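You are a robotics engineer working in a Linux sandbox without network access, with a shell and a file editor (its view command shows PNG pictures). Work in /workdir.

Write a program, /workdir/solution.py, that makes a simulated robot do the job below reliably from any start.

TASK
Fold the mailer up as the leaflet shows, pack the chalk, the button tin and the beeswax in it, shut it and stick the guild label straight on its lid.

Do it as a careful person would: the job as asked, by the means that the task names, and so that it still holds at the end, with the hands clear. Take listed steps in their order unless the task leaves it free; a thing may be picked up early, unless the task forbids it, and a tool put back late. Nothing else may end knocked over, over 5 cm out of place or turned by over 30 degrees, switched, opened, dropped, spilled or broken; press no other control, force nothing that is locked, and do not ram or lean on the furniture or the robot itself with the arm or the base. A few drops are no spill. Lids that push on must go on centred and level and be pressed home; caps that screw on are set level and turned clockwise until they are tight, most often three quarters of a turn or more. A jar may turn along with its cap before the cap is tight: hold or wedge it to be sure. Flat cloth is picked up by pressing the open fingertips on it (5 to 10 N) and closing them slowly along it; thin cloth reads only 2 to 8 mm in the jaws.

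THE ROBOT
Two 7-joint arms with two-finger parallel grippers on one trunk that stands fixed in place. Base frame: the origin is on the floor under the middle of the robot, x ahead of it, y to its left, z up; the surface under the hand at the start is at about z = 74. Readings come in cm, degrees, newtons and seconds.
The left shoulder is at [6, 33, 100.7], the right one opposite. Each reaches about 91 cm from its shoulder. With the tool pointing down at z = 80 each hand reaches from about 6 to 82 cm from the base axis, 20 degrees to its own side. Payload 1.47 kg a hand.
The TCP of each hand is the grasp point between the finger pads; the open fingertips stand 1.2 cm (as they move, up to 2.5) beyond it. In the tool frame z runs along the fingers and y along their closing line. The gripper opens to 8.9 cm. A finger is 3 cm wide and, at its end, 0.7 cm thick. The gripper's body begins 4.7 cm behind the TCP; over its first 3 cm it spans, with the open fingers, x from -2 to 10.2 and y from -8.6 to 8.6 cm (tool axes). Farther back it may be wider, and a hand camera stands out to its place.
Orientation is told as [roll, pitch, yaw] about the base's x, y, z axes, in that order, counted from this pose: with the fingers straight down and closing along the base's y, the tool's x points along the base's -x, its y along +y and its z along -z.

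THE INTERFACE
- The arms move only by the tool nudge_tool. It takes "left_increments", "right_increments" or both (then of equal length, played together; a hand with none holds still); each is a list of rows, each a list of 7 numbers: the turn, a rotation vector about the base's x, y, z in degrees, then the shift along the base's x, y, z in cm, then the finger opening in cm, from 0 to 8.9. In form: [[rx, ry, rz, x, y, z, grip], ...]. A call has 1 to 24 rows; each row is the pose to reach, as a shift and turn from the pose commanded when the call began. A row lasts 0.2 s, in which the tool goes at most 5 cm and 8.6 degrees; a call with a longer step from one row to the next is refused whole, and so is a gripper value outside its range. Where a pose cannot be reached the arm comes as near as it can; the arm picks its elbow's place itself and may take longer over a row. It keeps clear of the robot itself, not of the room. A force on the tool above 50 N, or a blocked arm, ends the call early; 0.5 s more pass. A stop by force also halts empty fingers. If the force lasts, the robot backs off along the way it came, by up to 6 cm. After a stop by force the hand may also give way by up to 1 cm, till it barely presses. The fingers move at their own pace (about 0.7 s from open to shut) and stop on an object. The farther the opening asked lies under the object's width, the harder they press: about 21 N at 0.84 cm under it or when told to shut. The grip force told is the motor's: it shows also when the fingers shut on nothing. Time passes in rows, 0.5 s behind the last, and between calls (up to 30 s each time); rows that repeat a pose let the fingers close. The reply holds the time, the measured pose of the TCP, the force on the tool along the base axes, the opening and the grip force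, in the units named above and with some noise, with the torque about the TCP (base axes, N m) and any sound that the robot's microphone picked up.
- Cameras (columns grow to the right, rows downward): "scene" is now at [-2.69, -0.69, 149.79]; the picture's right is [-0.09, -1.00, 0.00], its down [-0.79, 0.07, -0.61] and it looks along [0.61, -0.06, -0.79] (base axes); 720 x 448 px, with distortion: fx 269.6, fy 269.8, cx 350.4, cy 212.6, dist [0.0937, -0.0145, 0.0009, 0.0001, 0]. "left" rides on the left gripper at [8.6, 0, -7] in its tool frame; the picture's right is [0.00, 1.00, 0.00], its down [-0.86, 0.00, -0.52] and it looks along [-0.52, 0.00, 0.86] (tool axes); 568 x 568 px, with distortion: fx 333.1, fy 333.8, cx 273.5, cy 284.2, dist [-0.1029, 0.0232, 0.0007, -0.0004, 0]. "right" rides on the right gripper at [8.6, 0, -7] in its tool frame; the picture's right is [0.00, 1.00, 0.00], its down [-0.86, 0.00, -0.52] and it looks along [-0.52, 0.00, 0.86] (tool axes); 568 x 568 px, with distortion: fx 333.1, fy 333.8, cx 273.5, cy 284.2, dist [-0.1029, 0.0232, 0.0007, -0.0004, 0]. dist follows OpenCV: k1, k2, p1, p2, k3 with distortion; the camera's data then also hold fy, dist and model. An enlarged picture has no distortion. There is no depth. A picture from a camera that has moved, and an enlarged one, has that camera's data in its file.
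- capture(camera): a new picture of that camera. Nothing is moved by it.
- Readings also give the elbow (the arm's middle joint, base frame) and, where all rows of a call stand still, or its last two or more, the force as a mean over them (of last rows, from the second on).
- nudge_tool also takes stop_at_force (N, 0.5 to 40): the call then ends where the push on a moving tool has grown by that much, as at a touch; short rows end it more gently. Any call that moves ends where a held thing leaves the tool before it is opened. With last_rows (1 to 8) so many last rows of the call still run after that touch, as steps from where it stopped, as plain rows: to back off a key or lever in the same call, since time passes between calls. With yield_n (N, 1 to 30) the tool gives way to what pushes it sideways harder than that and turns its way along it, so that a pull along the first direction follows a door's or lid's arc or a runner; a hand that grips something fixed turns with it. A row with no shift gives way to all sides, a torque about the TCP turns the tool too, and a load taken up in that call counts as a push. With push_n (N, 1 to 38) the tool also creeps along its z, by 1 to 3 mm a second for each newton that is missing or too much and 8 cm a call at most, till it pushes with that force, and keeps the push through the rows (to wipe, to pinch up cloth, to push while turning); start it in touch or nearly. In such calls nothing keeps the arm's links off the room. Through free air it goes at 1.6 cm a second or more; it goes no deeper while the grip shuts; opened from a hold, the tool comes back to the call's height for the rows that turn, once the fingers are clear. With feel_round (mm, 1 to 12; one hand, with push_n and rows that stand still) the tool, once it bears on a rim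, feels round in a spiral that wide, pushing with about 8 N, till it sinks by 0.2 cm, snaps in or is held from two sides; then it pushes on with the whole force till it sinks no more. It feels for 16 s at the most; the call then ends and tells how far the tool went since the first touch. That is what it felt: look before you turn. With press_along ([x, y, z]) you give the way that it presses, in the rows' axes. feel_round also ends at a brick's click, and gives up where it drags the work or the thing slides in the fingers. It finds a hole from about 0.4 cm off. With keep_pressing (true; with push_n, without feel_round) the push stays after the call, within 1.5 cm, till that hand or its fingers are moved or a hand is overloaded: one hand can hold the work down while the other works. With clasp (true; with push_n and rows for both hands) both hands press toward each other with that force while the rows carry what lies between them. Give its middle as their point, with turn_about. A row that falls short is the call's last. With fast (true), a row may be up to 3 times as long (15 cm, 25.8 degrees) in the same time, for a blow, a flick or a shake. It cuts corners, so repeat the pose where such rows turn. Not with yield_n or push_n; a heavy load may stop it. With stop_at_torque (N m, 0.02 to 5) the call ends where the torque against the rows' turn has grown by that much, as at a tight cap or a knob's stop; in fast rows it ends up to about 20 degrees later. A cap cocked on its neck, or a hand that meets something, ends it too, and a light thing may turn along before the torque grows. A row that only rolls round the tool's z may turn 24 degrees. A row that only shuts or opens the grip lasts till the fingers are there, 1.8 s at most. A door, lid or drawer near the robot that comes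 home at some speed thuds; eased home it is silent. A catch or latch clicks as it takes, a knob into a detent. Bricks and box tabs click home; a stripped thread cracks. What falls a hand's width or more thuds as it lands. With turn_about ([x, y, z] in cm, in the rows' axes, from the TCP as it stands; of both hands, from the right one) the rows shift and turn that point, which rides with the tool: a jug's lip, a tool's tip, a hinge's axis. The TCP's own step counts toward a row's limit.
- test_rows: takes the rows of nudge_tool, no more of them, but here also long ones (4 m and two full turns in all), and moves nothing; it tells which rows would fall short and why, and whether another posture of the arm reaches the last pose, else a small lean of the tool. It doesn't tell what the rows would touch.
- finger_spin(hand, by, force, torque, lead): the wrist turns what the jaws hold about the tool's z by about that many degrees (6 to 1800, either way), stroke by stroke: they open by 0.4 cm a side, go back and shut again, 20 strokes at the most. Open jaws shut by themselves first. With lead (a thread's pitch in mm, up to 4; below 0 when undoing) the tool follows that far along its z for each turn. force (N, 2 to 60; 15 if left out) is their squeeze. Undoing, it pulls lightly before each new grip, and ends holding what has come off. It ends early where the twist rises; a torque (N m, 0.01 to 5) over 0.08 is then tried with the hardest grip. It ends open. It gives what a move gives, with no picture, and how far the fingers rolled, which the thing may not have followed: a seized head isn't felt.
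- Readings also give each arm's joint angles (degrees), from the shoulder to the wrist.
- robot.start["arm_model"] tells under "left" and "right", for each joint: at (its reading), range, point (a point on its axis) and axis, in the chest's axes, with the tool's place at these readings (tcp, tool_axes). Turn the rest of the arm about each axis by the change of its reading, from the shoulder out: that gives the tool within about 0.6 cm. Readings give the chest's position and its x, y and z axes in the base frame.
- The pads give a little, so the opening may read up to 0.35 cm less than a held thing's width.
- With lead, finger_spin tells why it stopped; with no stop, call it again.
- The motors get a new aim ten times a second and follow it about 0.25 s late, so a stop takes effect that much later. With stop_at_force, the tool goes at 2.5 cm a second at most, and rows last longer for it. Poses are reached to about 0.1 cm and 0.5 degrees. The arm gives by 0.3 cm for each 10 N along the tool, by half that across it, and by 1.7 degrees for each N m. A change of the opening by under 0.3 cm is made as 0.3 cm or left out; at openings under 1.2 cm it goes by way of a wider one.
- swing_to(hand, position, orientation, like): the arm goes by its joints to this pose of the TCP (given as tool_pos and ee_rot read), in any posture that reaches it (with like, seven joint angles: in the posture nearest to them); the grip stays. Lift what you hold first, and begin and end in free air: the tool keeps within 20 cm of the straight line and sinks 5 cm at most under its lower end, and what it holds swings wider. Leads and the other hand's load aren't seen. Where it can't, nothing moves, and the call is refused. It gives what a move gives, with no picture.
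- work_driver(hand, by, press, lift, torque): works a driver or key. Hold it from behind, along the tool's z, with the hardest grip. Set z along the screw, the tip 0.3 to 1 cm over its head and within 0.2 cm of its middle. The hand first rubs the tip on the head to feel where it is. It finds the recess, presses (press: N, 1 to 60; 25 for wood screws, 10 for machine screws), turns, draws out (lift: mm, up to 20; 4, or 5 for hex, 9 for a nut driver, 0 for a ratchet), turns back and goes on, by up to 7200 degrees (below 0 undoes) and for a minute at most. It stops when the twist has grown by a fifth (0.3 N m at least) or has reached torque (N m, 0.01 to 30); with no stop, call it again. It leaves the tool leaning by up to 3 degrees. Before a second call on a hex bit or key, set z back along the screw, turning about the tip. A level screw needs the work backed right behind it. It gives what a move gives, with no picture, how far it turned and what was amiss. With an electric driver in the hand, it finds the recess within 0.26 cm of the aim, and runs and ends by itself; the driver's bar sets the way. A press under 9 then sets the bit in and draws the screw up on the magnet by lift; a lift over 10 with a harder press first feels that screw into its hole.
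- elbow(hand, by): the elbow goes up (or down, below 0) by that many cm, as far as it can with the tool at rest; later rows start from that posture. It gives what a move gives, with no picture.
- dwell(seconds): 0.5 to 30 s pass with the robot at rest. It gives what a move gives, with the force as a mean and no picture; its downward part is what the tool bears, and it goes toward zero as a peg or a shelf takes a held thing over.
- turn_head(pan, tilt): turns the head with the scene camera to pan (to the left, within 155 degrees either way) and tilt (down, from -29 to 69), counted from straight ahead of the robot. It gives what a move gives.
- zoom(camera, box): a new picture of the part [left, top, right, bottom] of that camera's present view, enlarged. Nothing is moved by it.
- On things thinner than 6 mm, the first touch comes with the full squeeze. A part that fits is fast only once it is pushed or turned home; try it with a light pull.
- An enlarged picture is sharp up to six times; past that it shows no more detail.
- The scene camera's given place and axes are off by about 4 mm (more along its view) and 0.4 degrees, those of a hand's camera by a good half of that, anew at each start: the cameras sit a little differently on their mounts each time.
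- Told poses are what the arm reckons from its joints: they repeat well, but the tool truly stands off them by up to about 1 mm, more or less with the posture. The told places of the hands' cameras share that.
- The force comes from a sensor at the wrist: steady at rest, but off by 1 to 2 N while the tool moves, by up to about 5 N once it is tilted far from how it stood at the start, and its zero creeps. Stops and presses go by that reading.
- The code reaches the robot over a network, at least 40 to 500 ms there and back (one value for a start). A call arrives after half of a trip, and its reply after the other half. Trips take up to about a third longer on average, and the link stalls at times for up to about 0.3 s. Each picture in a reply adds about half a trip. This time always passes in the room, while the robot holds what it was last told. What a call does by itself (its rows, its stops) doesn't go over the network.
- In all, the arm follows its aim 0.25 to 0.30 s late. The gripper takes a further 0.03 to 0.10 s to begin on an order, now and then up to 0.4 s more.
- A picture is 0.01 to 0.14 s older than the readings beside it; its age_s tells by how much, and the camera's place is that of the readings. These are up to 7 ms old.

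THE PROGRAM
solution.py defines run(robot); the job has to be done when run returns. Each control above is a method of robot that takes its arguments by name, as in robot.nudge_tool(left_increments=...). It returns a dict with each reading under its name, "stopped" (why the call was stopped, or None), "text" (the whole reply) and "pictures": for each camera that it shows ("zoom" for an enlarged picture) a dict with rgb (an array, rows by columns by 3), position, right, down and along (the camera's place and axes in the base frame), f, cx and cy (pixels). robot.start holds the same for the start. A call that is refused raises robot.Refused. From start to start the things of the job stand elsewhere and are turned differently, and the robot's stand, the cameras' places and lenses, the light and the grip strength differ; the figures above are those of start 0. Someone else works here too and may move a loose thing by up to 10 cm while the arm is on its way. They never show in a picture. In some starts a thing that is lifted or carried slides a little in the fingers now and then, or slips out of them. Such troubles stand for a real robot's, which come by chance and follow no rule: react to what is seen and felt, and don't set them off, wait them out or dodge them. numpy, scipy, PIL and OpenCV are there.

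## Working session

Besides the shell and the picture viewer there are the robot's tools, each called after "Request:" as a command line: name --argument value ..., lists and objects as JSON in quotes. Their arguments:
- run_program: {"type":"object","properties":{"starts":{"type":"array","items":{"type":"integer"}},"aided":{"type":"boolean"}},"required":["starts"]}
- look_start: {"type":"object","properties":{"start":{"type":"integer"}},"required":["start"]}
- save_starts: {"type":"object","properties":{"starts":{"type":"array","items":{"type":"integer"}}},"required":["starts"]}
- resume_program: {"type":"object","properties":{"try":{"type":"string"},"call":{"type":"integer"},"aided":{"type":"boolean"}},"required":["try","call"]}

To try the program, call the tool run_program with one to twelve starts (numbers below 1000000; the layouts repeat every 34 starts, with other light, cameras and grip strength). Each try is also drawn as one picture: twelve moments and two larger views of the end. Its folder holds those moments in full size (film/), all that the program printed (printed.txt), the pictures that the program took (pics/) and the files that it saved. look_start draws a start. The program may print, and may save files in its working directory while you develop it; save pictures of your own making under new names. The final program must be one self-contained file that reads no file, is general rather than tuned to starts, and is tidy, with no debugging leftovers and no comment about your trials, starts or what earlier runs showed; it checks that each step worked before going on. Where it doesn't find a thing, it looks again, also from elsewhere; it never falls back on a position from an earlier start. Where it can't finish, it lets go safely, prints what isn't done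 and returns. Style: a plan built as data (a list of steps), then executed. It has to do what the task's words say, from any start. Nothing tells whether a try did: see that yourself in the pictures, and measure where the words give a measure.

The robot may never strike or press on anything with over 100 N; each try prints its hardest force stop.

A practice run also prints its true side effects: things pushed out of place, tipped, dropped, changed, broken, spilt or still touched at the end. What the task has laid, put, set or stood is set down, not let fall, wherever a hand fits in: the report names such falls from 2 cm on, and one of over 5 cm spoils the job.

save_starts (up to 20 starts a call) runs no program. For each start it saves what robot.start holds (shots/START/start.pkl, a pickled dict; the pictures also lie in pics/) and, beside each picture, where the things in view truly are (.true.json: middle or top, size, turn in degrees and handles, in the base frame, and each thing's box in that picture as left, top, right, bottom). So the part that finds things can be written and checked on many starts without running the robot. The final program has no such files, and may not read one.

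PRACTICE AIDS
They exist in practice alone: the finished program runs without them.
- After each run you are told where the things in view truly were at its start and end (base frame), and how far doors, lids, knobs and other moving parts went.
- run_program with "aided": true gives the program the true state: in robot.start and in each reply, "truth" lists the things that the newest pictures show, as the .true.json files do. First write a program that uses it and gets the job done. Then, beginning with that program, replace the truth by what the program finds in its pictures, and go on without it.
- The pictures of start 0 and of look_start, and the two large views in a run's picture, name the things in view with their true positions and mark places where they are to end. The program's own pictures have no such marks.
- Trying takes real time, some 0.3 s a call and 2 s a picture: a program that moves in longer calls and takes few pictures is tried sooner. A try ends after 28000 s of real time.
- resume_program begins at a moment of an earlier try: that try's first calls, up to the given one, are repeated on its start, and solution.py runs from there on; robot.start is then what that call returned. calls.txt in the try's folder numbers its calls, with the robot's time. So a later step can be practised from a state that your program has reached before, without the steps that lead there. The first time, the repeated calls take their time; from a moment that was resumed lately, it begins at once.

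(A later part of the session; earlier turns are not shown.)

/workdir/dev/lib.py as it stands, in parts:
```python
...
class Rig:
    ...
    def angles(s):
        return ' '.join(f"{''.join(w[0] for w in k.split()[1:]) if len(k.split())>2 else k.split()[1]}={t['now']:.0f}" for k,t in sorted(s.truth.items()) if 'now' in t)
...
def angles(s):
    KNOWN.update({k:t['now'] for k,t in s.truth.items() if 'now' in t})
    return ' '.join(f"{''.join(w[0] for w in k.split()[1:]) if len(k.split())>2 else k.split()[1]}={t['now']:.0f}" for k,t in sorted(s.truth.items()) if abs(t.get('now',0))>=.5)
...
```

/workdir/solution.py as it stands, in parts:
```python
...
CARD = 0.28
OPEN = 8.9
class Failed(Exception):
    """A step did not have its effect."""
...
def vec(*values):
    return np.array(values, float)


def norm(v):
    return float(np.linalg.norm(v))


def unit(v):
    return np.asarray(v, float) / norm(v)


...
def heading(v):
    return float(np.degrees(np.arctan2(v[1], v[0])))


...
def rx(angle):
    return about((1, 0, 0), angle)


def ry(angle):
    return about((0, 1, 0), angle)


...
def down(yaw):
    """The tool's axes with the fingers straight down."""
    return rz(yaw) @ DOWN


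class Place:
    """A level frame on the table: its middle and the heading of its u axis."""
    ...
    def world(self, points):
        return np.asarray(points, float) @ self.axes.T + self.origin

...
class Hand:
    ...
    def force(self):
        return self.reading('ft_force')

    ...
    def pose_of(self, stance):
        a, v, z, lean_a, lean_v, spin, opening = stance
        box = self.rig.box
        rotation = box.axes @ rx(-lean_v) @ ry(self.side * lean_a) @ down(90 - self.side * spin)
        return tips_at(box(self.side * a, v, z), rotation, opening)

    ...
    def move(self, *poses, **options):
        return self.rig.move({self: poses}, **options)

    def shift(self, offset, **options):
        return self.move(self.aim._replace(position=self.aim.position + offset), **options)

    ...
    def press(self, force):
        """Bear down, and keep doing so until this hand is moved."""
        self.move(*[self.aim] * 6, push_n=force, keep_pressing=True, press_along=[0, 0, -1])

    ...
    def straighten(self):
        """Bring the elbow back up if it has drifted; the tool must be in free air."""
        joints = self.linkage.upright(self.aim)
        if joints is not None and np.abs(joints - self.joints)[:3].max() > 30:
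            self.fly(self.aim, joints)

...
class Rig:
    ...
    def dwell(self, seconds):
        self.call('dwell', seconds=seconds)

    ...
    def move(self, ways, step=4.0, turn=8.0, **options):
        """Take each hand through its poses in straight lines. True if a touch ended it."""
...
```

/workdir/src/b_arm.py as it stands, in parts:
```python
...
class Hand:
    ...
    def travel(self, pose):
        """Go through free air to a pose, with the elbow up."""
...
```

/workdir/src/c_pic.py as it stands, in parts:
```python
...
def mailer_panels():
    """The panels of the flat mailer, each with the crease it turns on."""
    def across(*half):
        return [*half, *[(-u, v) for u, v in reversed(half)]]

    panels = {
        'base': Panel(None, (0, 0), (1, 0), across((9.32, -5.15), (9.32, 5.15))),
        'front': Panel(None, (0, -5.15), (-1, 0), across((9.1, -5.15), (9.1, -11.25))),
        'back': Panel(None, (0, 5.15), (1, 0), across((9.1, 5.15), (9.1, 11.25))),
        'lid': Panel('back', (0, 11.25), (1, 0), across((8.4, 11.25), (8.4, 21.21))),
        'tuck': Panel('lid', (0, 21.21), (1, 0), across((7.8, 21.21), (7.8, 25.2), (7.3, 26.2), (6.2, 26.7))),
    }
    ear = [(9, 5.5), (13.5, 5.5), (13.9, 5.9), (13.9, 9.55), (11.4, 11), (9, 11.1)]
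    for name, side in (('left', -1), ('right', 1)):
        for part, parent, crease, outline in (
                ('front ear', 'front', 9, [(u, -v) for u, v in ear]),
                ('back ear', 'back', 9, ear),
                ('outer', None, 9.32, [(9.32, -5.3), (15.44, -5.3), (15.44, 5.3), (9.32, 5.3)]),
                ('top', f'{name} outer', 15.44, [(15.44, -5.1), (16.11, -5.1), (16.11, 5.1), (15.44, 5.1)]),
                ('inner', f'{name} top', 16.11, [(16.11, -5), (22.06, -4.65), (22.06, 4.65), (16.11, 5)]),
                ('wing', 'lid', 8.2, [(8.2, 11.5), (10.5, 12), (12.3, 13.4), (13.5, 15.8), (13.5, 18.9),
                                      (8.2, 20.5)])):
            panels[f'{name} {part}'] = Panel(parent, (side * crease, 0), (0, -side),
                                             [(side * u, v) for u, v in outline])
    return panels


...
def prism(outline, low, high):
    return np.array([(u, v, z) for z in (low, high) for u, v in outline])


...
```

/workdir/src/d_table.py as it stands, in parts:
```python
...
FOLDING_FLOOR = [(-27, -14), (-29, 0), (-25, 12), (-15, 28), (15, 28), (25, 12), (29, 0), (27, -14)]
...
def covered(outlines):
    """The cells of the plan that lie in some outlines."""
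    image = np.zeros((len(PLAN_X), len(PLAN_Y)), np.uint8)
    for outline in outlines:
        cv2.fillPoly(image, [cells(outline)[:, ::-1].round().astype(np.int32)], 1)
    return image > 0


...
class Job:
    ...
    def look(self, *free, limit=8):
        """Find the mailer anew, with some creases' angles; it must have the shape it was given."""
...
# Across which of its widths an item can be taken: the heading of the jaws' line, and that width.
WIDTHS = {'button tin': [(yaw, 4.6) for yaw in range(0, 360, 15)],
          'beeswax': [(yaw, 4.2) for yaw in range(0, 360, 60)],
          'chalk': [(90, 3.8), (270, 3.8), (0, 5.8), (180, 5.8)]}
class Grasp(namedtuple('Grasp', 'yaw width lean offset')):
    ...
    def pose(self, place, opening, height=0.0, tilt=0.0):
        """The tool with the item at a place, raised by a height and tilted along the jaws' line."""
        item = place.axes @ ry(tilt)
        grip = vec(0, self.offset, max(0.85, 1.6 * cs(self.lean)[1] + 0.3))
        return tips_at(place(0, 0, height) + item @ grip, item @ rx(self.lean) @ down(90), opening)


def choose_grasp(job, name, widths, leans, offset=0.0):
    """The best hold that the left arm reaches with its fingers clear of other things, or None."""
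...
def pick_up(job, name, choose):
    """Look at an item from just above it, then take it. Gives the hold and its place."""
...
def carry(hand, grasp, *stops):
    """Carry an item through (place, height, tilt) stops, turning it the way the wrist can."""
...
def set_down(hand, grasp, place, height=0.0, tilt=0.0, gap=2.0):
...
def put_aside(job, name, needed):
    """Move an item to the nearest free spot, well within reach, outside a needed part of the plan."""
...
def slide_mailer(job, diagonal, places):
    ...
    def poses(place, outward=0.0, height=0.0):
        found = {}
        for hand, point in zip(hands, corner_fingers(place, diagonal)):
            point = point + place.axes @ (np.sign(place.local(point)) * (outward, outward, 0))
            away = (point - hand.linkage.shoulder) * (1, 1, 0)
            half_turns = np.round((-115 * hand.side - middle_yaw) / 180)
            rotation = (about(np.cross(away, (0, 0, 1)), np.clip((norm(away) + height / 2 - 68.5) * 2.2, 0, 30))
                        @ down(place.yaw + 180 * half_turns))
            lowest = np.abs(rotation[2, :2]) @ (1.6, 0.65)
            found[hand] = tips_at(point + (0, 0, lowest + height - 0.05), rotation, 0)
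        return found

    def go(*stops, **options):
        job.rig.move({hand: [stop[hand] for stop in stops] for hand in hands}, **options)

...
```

```bash
cd /workdir; sed -i 's/(-115 \* hand.side - middle_yaw)/(-140 * hand.side - middle_yaw)/' src/d_table.py
cat > src/e_fold.py <<'E'
# ---------------------------------------------------------------- folding
# A crease springs back by almost half of its bend, so each one is bent well past square.

def ready(job, left=None, right=None):
    """Bring the hands to stances in free air, with their elbows up."""
    for hand, stance in ((job.left, left), (job.right, right)):
        if stance:
            hand.travel(hand.pose_of(stance))


def pinch(hand, stance, least=0.15):
    """Shut the jaws on card, at a stance."""
    hand.go(stance)
    if not least < hand.width < 1.6:
        raise Failed(f'the {hand.name} hand has not got hold of the mailer')


def fold_front_wall(job):
    """A closed finger cams the overhanging front wall up, while the other hand holds the base down."""
    left, right = job.left, job.right

    def finger(v, z, lean):
        c, s = cs(lean)
        return 4, v - 0.65 * c, z - 0.65 * s, 0, -lean, 90, 0

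    def wall(angle, radius):
        c, s = cs(angle)
        return vec(-5.15 - radius * c - 0.14 * s, 0.14 + radius * s - 0.14 * c)

    def past_edge(angle, depth, lean, bite):
        c, s = cs(lean)
        return finger(*wall(angle, 6.1 - bite) + (depth * s - 0.62 * c, -depth * c - 0.62 * s), lean)

    def on_face(angle, radius, lean):
        return finger(*wall(angle, radius), lean)

    ready(job, left=(12, -13, 13, 0, -7, 90, 0), right=(9, 2, 13, 0, 35, 0, 4))
    job.rig.go({left: [(12, -13, 10), (8, -13, 8)], right: [(7, 2, 8), (-3, 1.4, 1)]})
    right.press(26)
    left.go((4, -14.5, 4, 0, -28), past_edge(0, 3.2, 28, -1.2))
    left.go(*[past_edge(angle, depth, 28, bite) for angle, depth, bite in (
        (0, 3.2, 0), (0, 3.1, 0.3), (4, 2.9, 0.3), (10, 2.7, 0.3), (20, 2.4, 0.3), (30, 2.1, 0.2))], step=0.6)
    left.go(*[past_edge(angle, 1.8, lean, 0) for angle, lean in ((40, 27), (50, 26), (60, 25))],
            *[on_face(angle, 4.5, 25) for angle in range(70, 111, 10)],
            on_face(120, 4.5, 30), on_face(130, 4.5, 35), on_face(156, 4.5, 35), step=1)
    job.rig.dwell(3)
    left.go(on_face(120, 4.7, 30), on_face(100, 4.7, 25), on_face(80, 4.7, 25),
            (4, -9, 5), (4, -10, 14, 0, 0), (22, -8, 14))
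    right.shift((0, 0, 2.5))
    right.go((4, 2, 12, 10, 10, 30), (18, -2, 14, 20, 0, 60))
    job.creases.update({'front': 80, 'left front ear': -17, 'right front ear': -17})
    job.look()


def start_back_crease(job):
    """Hold the back wall down and lift the base by the front wall, so that the lid rises a little."""
    left, right = job.left, job.right

    def on_front(opening=0.0, radius=3.2, raised=0.0):
        c, s = cs(80)
        v, z = -10.3 - radius * c, radius * s
        c, s = cs(raised)
        return 4 + (radius - 3.2) * 0.6, 5.15 + v * c + z * s, 0.14 - v * s + z * c, 36, raised - 10, 90, opening

    ready(job, left=(14, 8.2, 13, 35, 0, 90, 0), right=(10, -4, 13, 30, -10, 90, 4.5))
    right.go(on_front(4.5, 9.5), on_front(4.5), step=3)
    pinch(right, on_front())
    left.go((5, 8.2, 1.6, 40))
    left.press(10)
    right.go(*[on_front(raised=angle) for angle in range(5, 51, 5)])
    job.rig.dwell(1.5)
    right.go(*[on_front(raised=angle) for angle in range(45, 24, -5)])
    left.shift((0, 0, 1.5))
    left.go((19, 8.2, 12))
    right.go(*[on_front(raised=angle) for angle in range(20, -1, -5)])
    right.go(on_front(4.5))
    right.go(on_front(4.5, 10), (16, -3, 13))
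    job.creases['back'] = 17
    job.look('back')
    if job.creases['back'] < 9:
        raise Failed('the lid has not risen from the table')


def fold_back_wall(job):
    """Sweep the lid up with open jaws, then bend the back wall over with a closed finger."""
    left, right = job.left, job.right

    def astride(v, z, a=2.0):
        return a, v - OPEN / 2, z, 0, 0, 90, OPEN

    def lid_end(angle):
        return vec(5.15, -2.8) + 21.55 * vec(*cs(angle))

    def behind(angle, radius, lean):
        (c, s), (lean_c, lean_s) = cs(angle), cs(lean)
        return (2, 5.15 + radius * c + 0.14 * s + 0.65 * lean_c, 0.14 + radius * s - 0.14 * c - 0.65 * lean_s,
                0, lean, 90, 0)

    ready(job, left=(12, 20, 16, 0, 0, 90, OPEN), right=(14.8, -1.5, 13, 45, 0, 90, 4))
    right.go((14.8, -1.5, 1.8))
    right.press(22)
    left.go(astride(26.6, 13, 5), astride(26.6, 8, 4), astride(26.6, 3.6, 4))
    left.go(*[astride(*lid_end(angle), a=4 if angle < 40 else 2) for angle in range(18, 110, 10)], step=3)
    left.go(*[astride(*lid_end(angle)) for angle in (95, 80, 65, 52)], astride(21.8, 15, 5), astride(21.8, 19.5, 5),
            (5, 22.3, 18.5, 0, -3, 90, 0), (5, 22.3, 18.5), (5, 22.5, 12.5, 0, 0))
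    left.go(*[(2, *lid_end(angle) + (1.27, 0)) for angle in (48, 55, 65, 75, 85)], behind(95, 18.7, 0),
            behind(105, 18.7, 5), behind(115, 18.5, 10), behind(120, 16, 15), behind(122, 4.8, 20), step=3)
    left.go(*[behind(angle, 4.6, 20) for angle in (132, 142, 160)], step=1)
    job.rig.dwell(3)
    left.go(behind(140, 4.7, 20), behind(125, 4.8, 20), behind(121, 16, 15), behind(115, 18.5, 10),
            behind(100, 18.7, 0), behind(80, 18.7, 0), (2, 11, 25), (18, 11, 25))
    right.shift((0, 0, 2.5))
    right.go((22, 0, 14, 30))
    job.creases.update({'back': 78, 'left back ear': -6, 'right back ear': -6})
    job.look('back')
    if job.creases['back'] < 62:
        raise Failed('the back wall does not stand')


def on_lid(angle, opening=0.0, radius=18.6, raised=0.0):
    """The jaws astride the end of the lid, with the back wall folded by an angle."""
    c, s = cs(angle)
    return 4.5 + (radius - 18.6) * 0.6, 5.15 + radius * c, 0.14 + radius * s + raised, 40, 90 - angle, 90, opening


def on_side_wall(opening=0.0, tilt=0.0, raised=0.0):
    """The jaws astride a locked side wall, with the mailer tilted about that wall's foot."""
    c, s = cs(tilt)
    return 9.46 - 0.47 * c + 3.3 * s, -0.5, 0.47 * s + 3.3 * c + raised, tilt, -20, 0, opening


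def touching(point, normal, lean_a, lean_v, spin):
    """The stance in which a closed finger touches, at a point, a face with a given normal."""
    corners = np.array([(x, y, -start) for half, _, outer, start in FINGER_PARTS
                        for x in (-half, 0, half) for y in (-outer, outer)])
    corners = corners @ (rx(-lean_v) @ ry(lean_a) @ down(90 - spin)).T
    normal = unit(normal)
    depth = corners @ normal
    contact = np.average(corners, 0, np.exp((depth.min() - depth) / 0.15))
    contact -= normal * (contact @ normal - depth.min())
    return (*(vec(*point) - contact), lean_a, lean_v, spin, 0)


def bend_ear(job, hand, stance_at):
    """Push an ear in and far over; stance_at gives the finger's stance for each of its angles."""
    hand.go(*map(stance_at, range(0, 151, 15)))
    job.rig.dwell(3)
    hand.go(*map(stance_at, (135, 115, 95, 75)))


def fold_right_ears(job):
    """The left hand holds the lid from here until the right wall is rolled in."""
    left, right = job.left, job.right
    angle = job.creases['back']
    ready(job, left=on_lid(angle, 7, 28), right=(22, 0, 14, 30, 0, 90, 0))
    left.go(on_lid(angle, 7, 24), on_lid(angle, 7), step=3)
    pinch(left, on_lid(angle))
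    left.go(on_lid(77, raised=-0.1))
    job.creases['back'] = 77
    job.look('back')
    for end, z in ((-1, 2.1), (1, 1.85)):
        def stance_at(ear):
            c, s = cs(ear)
            v = 5.15 + z * cs(80)[0] - 3.3 * s + 0.14 * c + 0.65 * np.clip((90 - ear) / 15, -1, 1)
            lean = (42, 0) if end < 0 else (np.interp(ear, (45, 110), (48, 46)), np.interp(ear, (30, 100), (0, -17)))
            return 10.1 + 3.3 * c + 0.14 * s, end * v, z, *lean, 90, 0

        right.go((17, 2 * end, 7, *stance_at(0)[3:]), (18, 9 * end, 6), (stance_at(0)[0], 9 * end, z))
        bend_ear(job, right, stance_at)
        right.go((15, 2.5 * end, 3), (17, 2 * end, 7))
    right.go((24, 0, 10, 45, 0))
    job.creases.update({'right front ear': 85, 'right back ear': 85})
    job.look('back')


def raise_outer_wall(hand):
    """From under the side flap, lift it until it stands."""
    def under(angle):
        lean, late = np.interp(angle, (15, 60), (45, 0)), np.interp(angle, (55, 88), (0, 1))
        (c, s), (lean_c, lean_s), half = cs(angle), cs(lean), np.interp(lean, (0, 8), (1.27, 1.6))
        return (9.3 + 13 * c - 2.4 * lean_s + half * lean_c, -1.6 * (1 - lean / 45) * (1 - late) + 2.3 * late,
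                max(0.14 + 13 * s - 2.4 * lean_c - half * lean_s, 1.4) + 0.65 * late, lean, -24 * late, 2 * lean, 0)

    hand.go(*map(under, (20, 25, 30, 37, 45, 52, 60, 70, 80, 88)), step=2)


def jaws(inner, outer, z, lean=24):
    """The jaws astride a side wall, with the pads at two values of a."""
    return (inner + outer) / 2, 2.3, z + 1.6 * cs(lean)[1], 0, -lean, 0, outer - inner


def roll_inner_wall(hand):
    """Roll the inner wall over the ears and draw it up against the outer wall."""
    def rolling(angle, opening):
        c, s = cs(angle)
        inner = 9.95 - 0.51 * s - 4.44 * s + 0.14 * c
        return jaws(inner, inner + opening, 6.3 + 4.95 * c + 0.14 * s)

    hand.go(rolling(10, 0), rolling(30, 0), rolling(30, 2.8), rolling(30, 5.6), rolling(30, 5.6), step=1.5)
    hand.go(rolling(45, 5.6), rolling(60, 5.6), rolling(75, 5.6), jaws(4.6, 10.2, 6.6), jaws(4.5, 10.1, 5.6), step=1)
    hand.go(jaws(4.6, 9.8, 4.6), jaws(4.9, 9.6, 3.4), jaws(5.3, 9.5, 2.2), jaws(5.8, 9.5, 1.2), jaws(6.3, 9.5, 0.8),
            step=0.6)
    hand.go(jaws(7.2, 9.5, 0.8), jaws(7.9, 9.5, 0.9), *[jaws(8.62, 9.37, 0.9)] * 3, step=0.5)


def seat_tab(hand):
    """Press the wall's top down with the palm until the tab is in its slot."""
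    unloaded = hand.force[2]
    for z in (1.0, 0.6, 0.3, 0, -0.3):
        hand.go(jaws(8.62, 9.37, z, 33), step=0.25)
        if hand.force[2] - unloaded > 18:
            break
    hand.go(jaws(8.62, 9.37, 1.7, 33), *[jaws(7.2, 10.7, 1.7, 33)] * 2)


def note_locked(job, side):
    job.creases.update({'front': 90, 'back': 90, 'lid': 0})
    job.creases.update({f'{side} {part}': 90 for part in ('front ear', 'back ear', 'outer', 'top', 'inner')})
    job.look('lid')


def lock_right_wall(job):
    left, right = job.left, job.right
    job.rig.go({left: [on_lid(80), on_lid(76, raised=6.5)], right: [(26, 0, 5, 45, 0, 90, 0), (25, 0, 1.4)]})
    right.go((21.5, 0, 1.4))
    left.go(on_lid(80), on_lid(86), on_lid(91, raised=-0.15), step=2)
    raise_outer_wall(right)
    roll_inner_wall(right)
    left.go(on_lid(91))
    left.go(on_lid(91, 5))
    left.go(on_lid(91, 5, 25), (12, -2, 24, 15, 0, 45, 0), (5, -9, 12, 0, 0, 0, 0), (4.5, -9, 4.5))
    left.go((4.5, -7.6), (4.5, -6.7), step=0.4)
    seat_tab(right)
    job.rig.go({left: [(4.5, -9, 5), (12, -9, 14), (20, -6, 14)], right: [(9, -2, 9), (16, -4, 14)]})
    note_locked(job, 'right')


def fold_left_ears(job):
    """The right hand holds the right wall from here until the left one is locked."""
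    left, right = job.left, job.right
    ready(job, left=(22, 0, 14, 30, 0, 90, 0), right=(11, -2, 13, 0, -20, 0, 3.5))
    right.go((9, -2, 12), on_side_wall(3.5))
    pinch(right, on_side_wall(), 0.6)
    right.go(on_side_wall(raised=-0.4))
    job.look('lid')
    for end in (-1, 1):
        def stance_at(ear, clear=0.0):
            c, s = cs(ear)
            point = (9 + 3.3 * c + (0.14 + clear) * s, end * (5.15 - 3.3 * s + (0.14 + clear) * c), 4.3)
            return touching(point, (s, end * c, 0), 70, -5, 100)

        outside = stance_at(0, 2)
        left.go((17, 2 * end, 7, *outside[3:]), (17, outside[1], outside[2] + 0.5), outside)
        bend_ear(job, left, stance_at)
        left.go((15, 2.5 * end, 4))
    left.go((19, 1, 7, 45, 0, 90))
    job.creases.update({'left front ear': 85, 'left back ear': 85})
    job.look('lid')


def lock_left_wall(job):
    left, right = job.left, job.right
    job.rig.go({left: [(26, 0, 7, 45, 0, 90, 0), (25, 0, 4)], right: [on_side_wall(tilt=4), on_side_wall(tilt=9)]})
    left.go((25, 0, 1.4), (21.5, 0, 1.4))
    right.go(on_side_wall(tilt=4), on_side_wall(), on_side_wall(raised=-0.3), turn=3)
    raise_outer_wall(left)
    roll_inner_wall(left)
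    seat_tab(left)
    right.go(on_side_wall(), on_side_wall(3.5), on_side_wall(3.5))
    job.rig.go({hand: [(9, -2, 9), (16, -4, 14), (24, -4, 18)] for hand in (left, right)})
    note_locked(job, 'left')


# ---------------------------------------------------------------- packing

# How each item goes in: its widths that may be gripped, the tool's lean, the grip's offset along
# v, its place (u, v), and the tilt that keeps the gripper's knuckles off the side walls.
PACKING = {'button tin': (WIDTHS['button tin'], 20, 0, (-4.7, 1.6), 15),
           'beeswax': (WIDTHS['beeswax'], 20, 0, (4.9, 1.6), -15),
           'chalk': (WIDTHS['chalk'][:2], 8, -1.4, (0, -0.4), 0)}


def pack(job, name):
    hand, box = job.left, job.box
    widths, lean, offset, (u, v), tilt = PACKING[name]

    def choose():
        return choose_grasp(job, name, widths, [lean], offset)

    def over(u, v, turn=0):
        return Place(box(u, v), box.yaw + turn)

    taken = pick_up(job, name, choose)
    if taken is None:
        put_aside(job, name, covered([box.world(prism(FOLDING_FLOOR, 0, 0))]))
        taken = pick_up(job, name, choose)
    if taken is None:
        raise Failed(f'there is no hold on the {name} that fits into the mailer')
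    grasp, place = taken
    height = CARD + grasp.width / 2 * abs(cs(tilt)[1])
    carry(hand, grasp, (place, 2.6, 0), (over(-25, -1, 15), 2.6, 0), (over(-22, -1, 15), 9, 0),
          (over(-12, -1), height + 10, tilt), (over(u, -0.5), height + 9, tilt), (over(u, v), height + 6, tilt))
    set_down(hand, grasp, over(u, v), height, tilt, gap=0.7)
    wide = hand.aim.opening
    hand.move(grasp.pose(over(u, v), wide, height + 6, tilt), grasp.pose(over(u, -1), wide, height + 10, tilt),
              grasp.pose(over(-25, -1, 15), wide, 13))
    del job.loose[name]


# ---------------------------------------------------------------- shutting

def on_rim(opening=0.0, raised=0.0, out=0.0):
    """The jaws astride the top of a side wall, near its front end."""
    return 8.99, -1.6 - 0.57 * out, 4.6 + 0.82 * out + raised, 0, -35, 0, opening


def hold_rim(hand):
    hand.travel(hand.pose_of(on_rim(3, 9)))
    hand.go(on_rim(3, 6), on_rim(3))
    pinch(hand, on_rim(), 0.6)
    hand.go(on_rim(raised=-0.3))


def free_rim(hand):
    hand.go(on_rim(), on_rim(3), on_rim(3))
    hand.go(on_rim(3, out=7), (18, -5, 15, 10, -20))


def fold_tuck_flap(job):
    """Take the flap between almost shut jaws and turn it like a key."""
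    hand = job.left

    def fork(angle, opening, out=0.0):
        (c, s), (lean_c, lean_s) = cs(angle), cs(55)
        radius = 2.4 + out * lean_c
        return 4.5 + out * lean_s, 5.15 - radius * s, 16.2 + radius * c, 55, -angle, 270, opening

    hold_rim(job.right)
    job.look('lid')
    ready(job, left=(22, 3, 26, 0, 0, 270, 5))
    hand.go(fork(0, 5, 8))
    hand.straighten()
    hand.go(fork(0, 5))
    hand.go(fork(0, 0.35), fork(0, 0.35))
    hand.go(*[fork(angle, 0.35) for angle in range(5, 111, 5)])
    job.rig.dwell(2)
    hand.go(*[fork(angle, 0.35) for angle in np.linspace(110, 58, 8)[1:]], fork(58, 3), fork(58, 3), fork(58, 3, 7))
    hand.go((24, 0, 24, 30, 0, 270, 0))
    job.creases['tuck'] = 58
    job.look('lid', 'tuck')
    if job.creases['tuck'] < 35:
        raise Failed('the tuck flap has not stayed bent')


def fold_wing(job, side):
    """Push a wing in, then shut the jaws on it and the lid to bend it right over."""
    hand, holder = (job.left, job.right) if side == 'left' else (job.right, job.left)
    z, lean = 11.4, 65

    def pushing(angle, radius, clear=0.0):
        c, s = cs(angle)
        point = (8.2 + radius * c + (0.14 + clear) * s, 5.15 - radius * s + (0.14 + clear) * c, z)
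        return (*touching(point, (s, c, 0), lean, 0, 90)[:2], z, lean, 0, 90, 0)

    def astride(a, front, rear):
        return a + 1.6 * cs(lean)[0], (front + rear) / 2, z, lean, 0, 90, rear - front

    if holder.aim.opening > 0:
        hold_rim(holder)
    if hand.aim.opening == 0 and hand.width > 0.6:
        free_rim(hand)
    hand.travel(hand.pose_of((19, 3, 16, lean, 0, 90, 0)))
    job.look('lid', 'tuck')
    hand.go((17, 5, z + 3), (17, 8, z + 2), pushing(0, 4.5, 1.5))
    hand.go(*[pushing(angle, radius) for angle, radius in ((0, 4.5), (15, 4.5), (30, 4.4), (45, 4.2), (60, 4))],
            step=1.2)
    hand.go(astride(10.3, 2.3, 5.8), astride(10.3, 2.3, 5.8), astride(8.3, 2, 5.8), astride(6.5, 2.3, 5.6),
            astride(5, 2.4, 5.4), step=1)
    hand.go(astride(5, 3.1, 5.3), astride(5, 3.8, 5.3), astride(5, 3.8, 5.3))
    job.rig.dwell(2)
    hand.go(astride(5, 2.4, 5.7), astride(5, 2.4, 5.7), astride(8, 2, 5.8), astride(14, 2, 5.8), step=1.5)
    hand.go((20, 3, 16))
    job.creases[f'{side} wing'] = 89
    job.look('lid', 'tuck')


def shut_lid(job):
    """One open jaw leads the tuck flap in behind the front wall while the other brings the lid down."""
    hand = job.right

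    def across_corner(lid, tuck, on_lid_at, on_tuck_at):
        c, s = cs(lid)
        along, normal = vec(-c, s), vec(s, c)
        corner = vec(5.15, 6.24) + 9.96 * along
        c, s = cs(tuck)
        first = corner - on_lid_at * along + 0.14 * normal
        second = corner + on_tuck_at * (along * c - normal * s) + 0.14 * (normal * c + along * s)
        return 3, *(first + second) / 2, 0, -heading(first - second), 90, norm(first - second)

    def leading(lid):
        return across_corner(lid, *[np.interp(lid, (27, 60, 90), values)
                                    for values in ((120, 116, 112), (3.3, 3.2, 1.7), (3, 3.8, 4.3))])

    def on_top(lid, from_end=3.0, raised=0.0):
        c, s = cs(lid)
        radius = 9.96 - from_end
        return 3, 2.65 - radius * c + 0.14 * s, 6.24 + radius * s + 0.14 * c + raised, 0, 0, 90, 5

    if job.left.aim.opening == 0:
        free_rim(job.left)
    ready(job, left=(22, -8, 16, 0, 0, 45, 3), right=(16, 3, 25, 20, 0, 90, 4.6))
    job.look('lid', 'tuck')
    hand.go((3, 3.6, 23, 0, 0), (3, 3.9, 19.5, 0, 0, 90, 4))
    hand.go((3, 3.5, 16.3, 0, 0, 90, 4.4), *map(leading, (90, 82, 75, 67, 60, 52, 45, 38, 32, 26)), step=1)
    hand.go(on_top(25, 3.3), on_top(15), on_top(8), step=0.7)
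    hand.go(on_top(3), on_top(0), on_top(0, raised=-0.3), step=0.3)
    job.rig.dwell(2)
    hand.go(on_top(0, raised=2), step=1)
    hand.go(on_top(0, raised=9), (22, 0, 18))
    job.creases.update({'lid': 90, 'tuck': 90})
    job.look('lid')
    if job.creases['lid'] < 84:
        raise Failed('the lid does not stay shut')


E
python3 - <<'E'
import numpy as np
# compare roll formula with the tested one
cs=lambda a:(np.cos(np.radians(a)),np.sin(np.radians(a)))
for p in (10,30,75):
    c,s=cs(p); print(9.95-.65*cs(max(0,90-p))[0]-4.3*s+.14*c, 9.95-.51*s-4.44*s+.14*c, 6.3+.65*c+4.3*c+.14*s)
E
sed -i 's/inner = 9.95 - 0.51 \* s - 4.44 \* s + 0.14 \* c/inner = 9.95 - 4.95 * s + 0.14 * c/' src/e_fold.py; tail -32 runs/042*/printed.txt | sed -E 's/ +/ /g' | grep -i '^8 \|^0 \|press\|let go' | cut -c1-140; sed -n '/^def run/,$p' runs/058*/solution.py | head -3 | cut -c1-200; cat runs/058*/printed.txt | cut -c1-150 | head -24
```

```text
9.228314605970404 9.228314605970404 11.199109122283799
7.596243556529822 7.59624355652982 10.65682574873297
5.204901826183464 5.204901826183464 7.716383888937947
8 [2.99, -4.19, 7.46] F [0.3 0.6 2.7] bw=91 fw=89 llw=89 lid=79 rfe=89 riw=89 rlw=89 row=90 rwt=90 tf=99 [46.1, 1.6, 74.1] -89.0 0
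0 [2.97, -4.29, 6.47] F [0. 0.2 3.2] bw=91 fw=89 llw=89 lid=88 rfe=89 riw=89 rlw=89 row=90 rwt=90 tf=92 [46.1, 1.6, 74.1] -89.0 0
pressed [2.96, -4.3, 6.16] F [-0.3 0.7 2.3] bw=91 fw=89 llw=89 lid=91 rfe=89 riw=89 rlw=89 row=90 rwt=90 tf=89 [46.1, 1.6, 74.1] -89.0 0
let go [3.0, -4.28, 15.4] F [-0.2 0.5 0.2] bw=91 fw=89 lwt=93 lid=91 rfe=89 riw=89 rlw=89 row=90 rwt=90 tf=89 [46.1, 1.6, 74.1] -89.0 0
def run(robot):
    g,L,R=setup(robot); c=A(55.4,-39.6,81.6); F=Box(c,-74); g.B=Box((46.1,1.6),-89.4); g.carry=True
    def lab(tag): t=g.truth.get('guild label',{}); f=g.truth.get('label feeder',{}); print(tag,(F.R.T@g.force('right')).round(1),(F.R.T@g.r['right_wrist_torque']).round(2),g.r['right_width'],t.get('ce
pitch 30 -0.25
shut [-0.3  0.9  2. ] [ 0.02 -0.13  0.03] 0.04 [55.5, -39.5, 82.1] [81.5, 82.6] 0 -74.0 [60.5, -38.1, 77.7]
(0, -0.3, 0.3) 0 [-0.3  7.  -3.2] [-0.06 -0.1  -0.27] 0.04 [55.5, -39.5, 82.1] [81.5, 82.6] 0 -74.0 [60.5, -38.1, 77.7]
(0, 0, 0) 8 [-2.4 -1.1  2.9] [-0.07 -0.82  0.25] 0.36 [55.6, -39.6, 82.2] [81.5, 82.9] 0 -74.0 [60.5, -38.1, 77.7]
(0, 0, 0) 0 [-3.3 -0.8  3.7] [-0.02 -0.16 -0.47] 0.04 [55.5, -39.6, 82.1] [81.5, 82.6] 0 -74.0 [60.5, -38.1, 77.7]
(0, -0.3, 0.3) 0 [ 0.2  7.2 -3.1] [-0.1  -0.01 -0.03] 0.04 [55.5, -39.6, 82.1] [81.5, 82.6] 0 -74.0 [60.5, -38.1, 77.7]
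(0, 0, 0) -8 [-2.5 -0.3  3.5] [-0.04  0.48 -0.57] 0.36 [55.4, -39.5, 82.2] [81.5, 82.9] 0 -74.0 [60.5, -38.1, 77.7]
(0, 0, 0) 0 [-2.7 -1.6  3.6] [-0.04  0.07  0.1 ] 0.04 [55.5, -39.6, 82.0] [81.5, 82.6] 0 -74.0 [60.5, -38.1, 77.7]
(0, -0.3, 0.3) 0 [ 0.4  7.5 -4.4] [-0.11 -0.24 -0.28] 0.04 [55.5, -39.6, 82.0] [81.5, 82.6] 0 -74.0 [60.5, -38.1, 77.7]
(0, 0, 0) 14 [-2.3 -1.5  2.3] [-0.05 -0.91  0.38] 0.64 [55.7, -39.6, 82.3] [81.5, 83.2] 0 -74.0 [60.5, -38.1, 77.7]
(0, 0, 0) 0 [-0.4 -1.   4.6] [-0.01 -0.21 -0.12] 0.04 [55.6, -39.6, 82.0] [81.4, 82.6] 3 -71.0 [60.5, -38.1, 77.7]
(0, -0.3, 0.3) 0 [-0.7  1.5  0.2] [-0.07 -0.14 -0.08] 0.04 [55.3, -39.7, 82.1] [81.5, 82.8] 5 -72.0 [60.5, -38.1, 77.7]
away [-0.8  1.4  0.1] [-0.06 -0.15 -0.09] 0.04 [52.4, -40.4, 84.9] [83.9, 85.8] 11 -72.0 [60.5, -38.1, 77.7]
```

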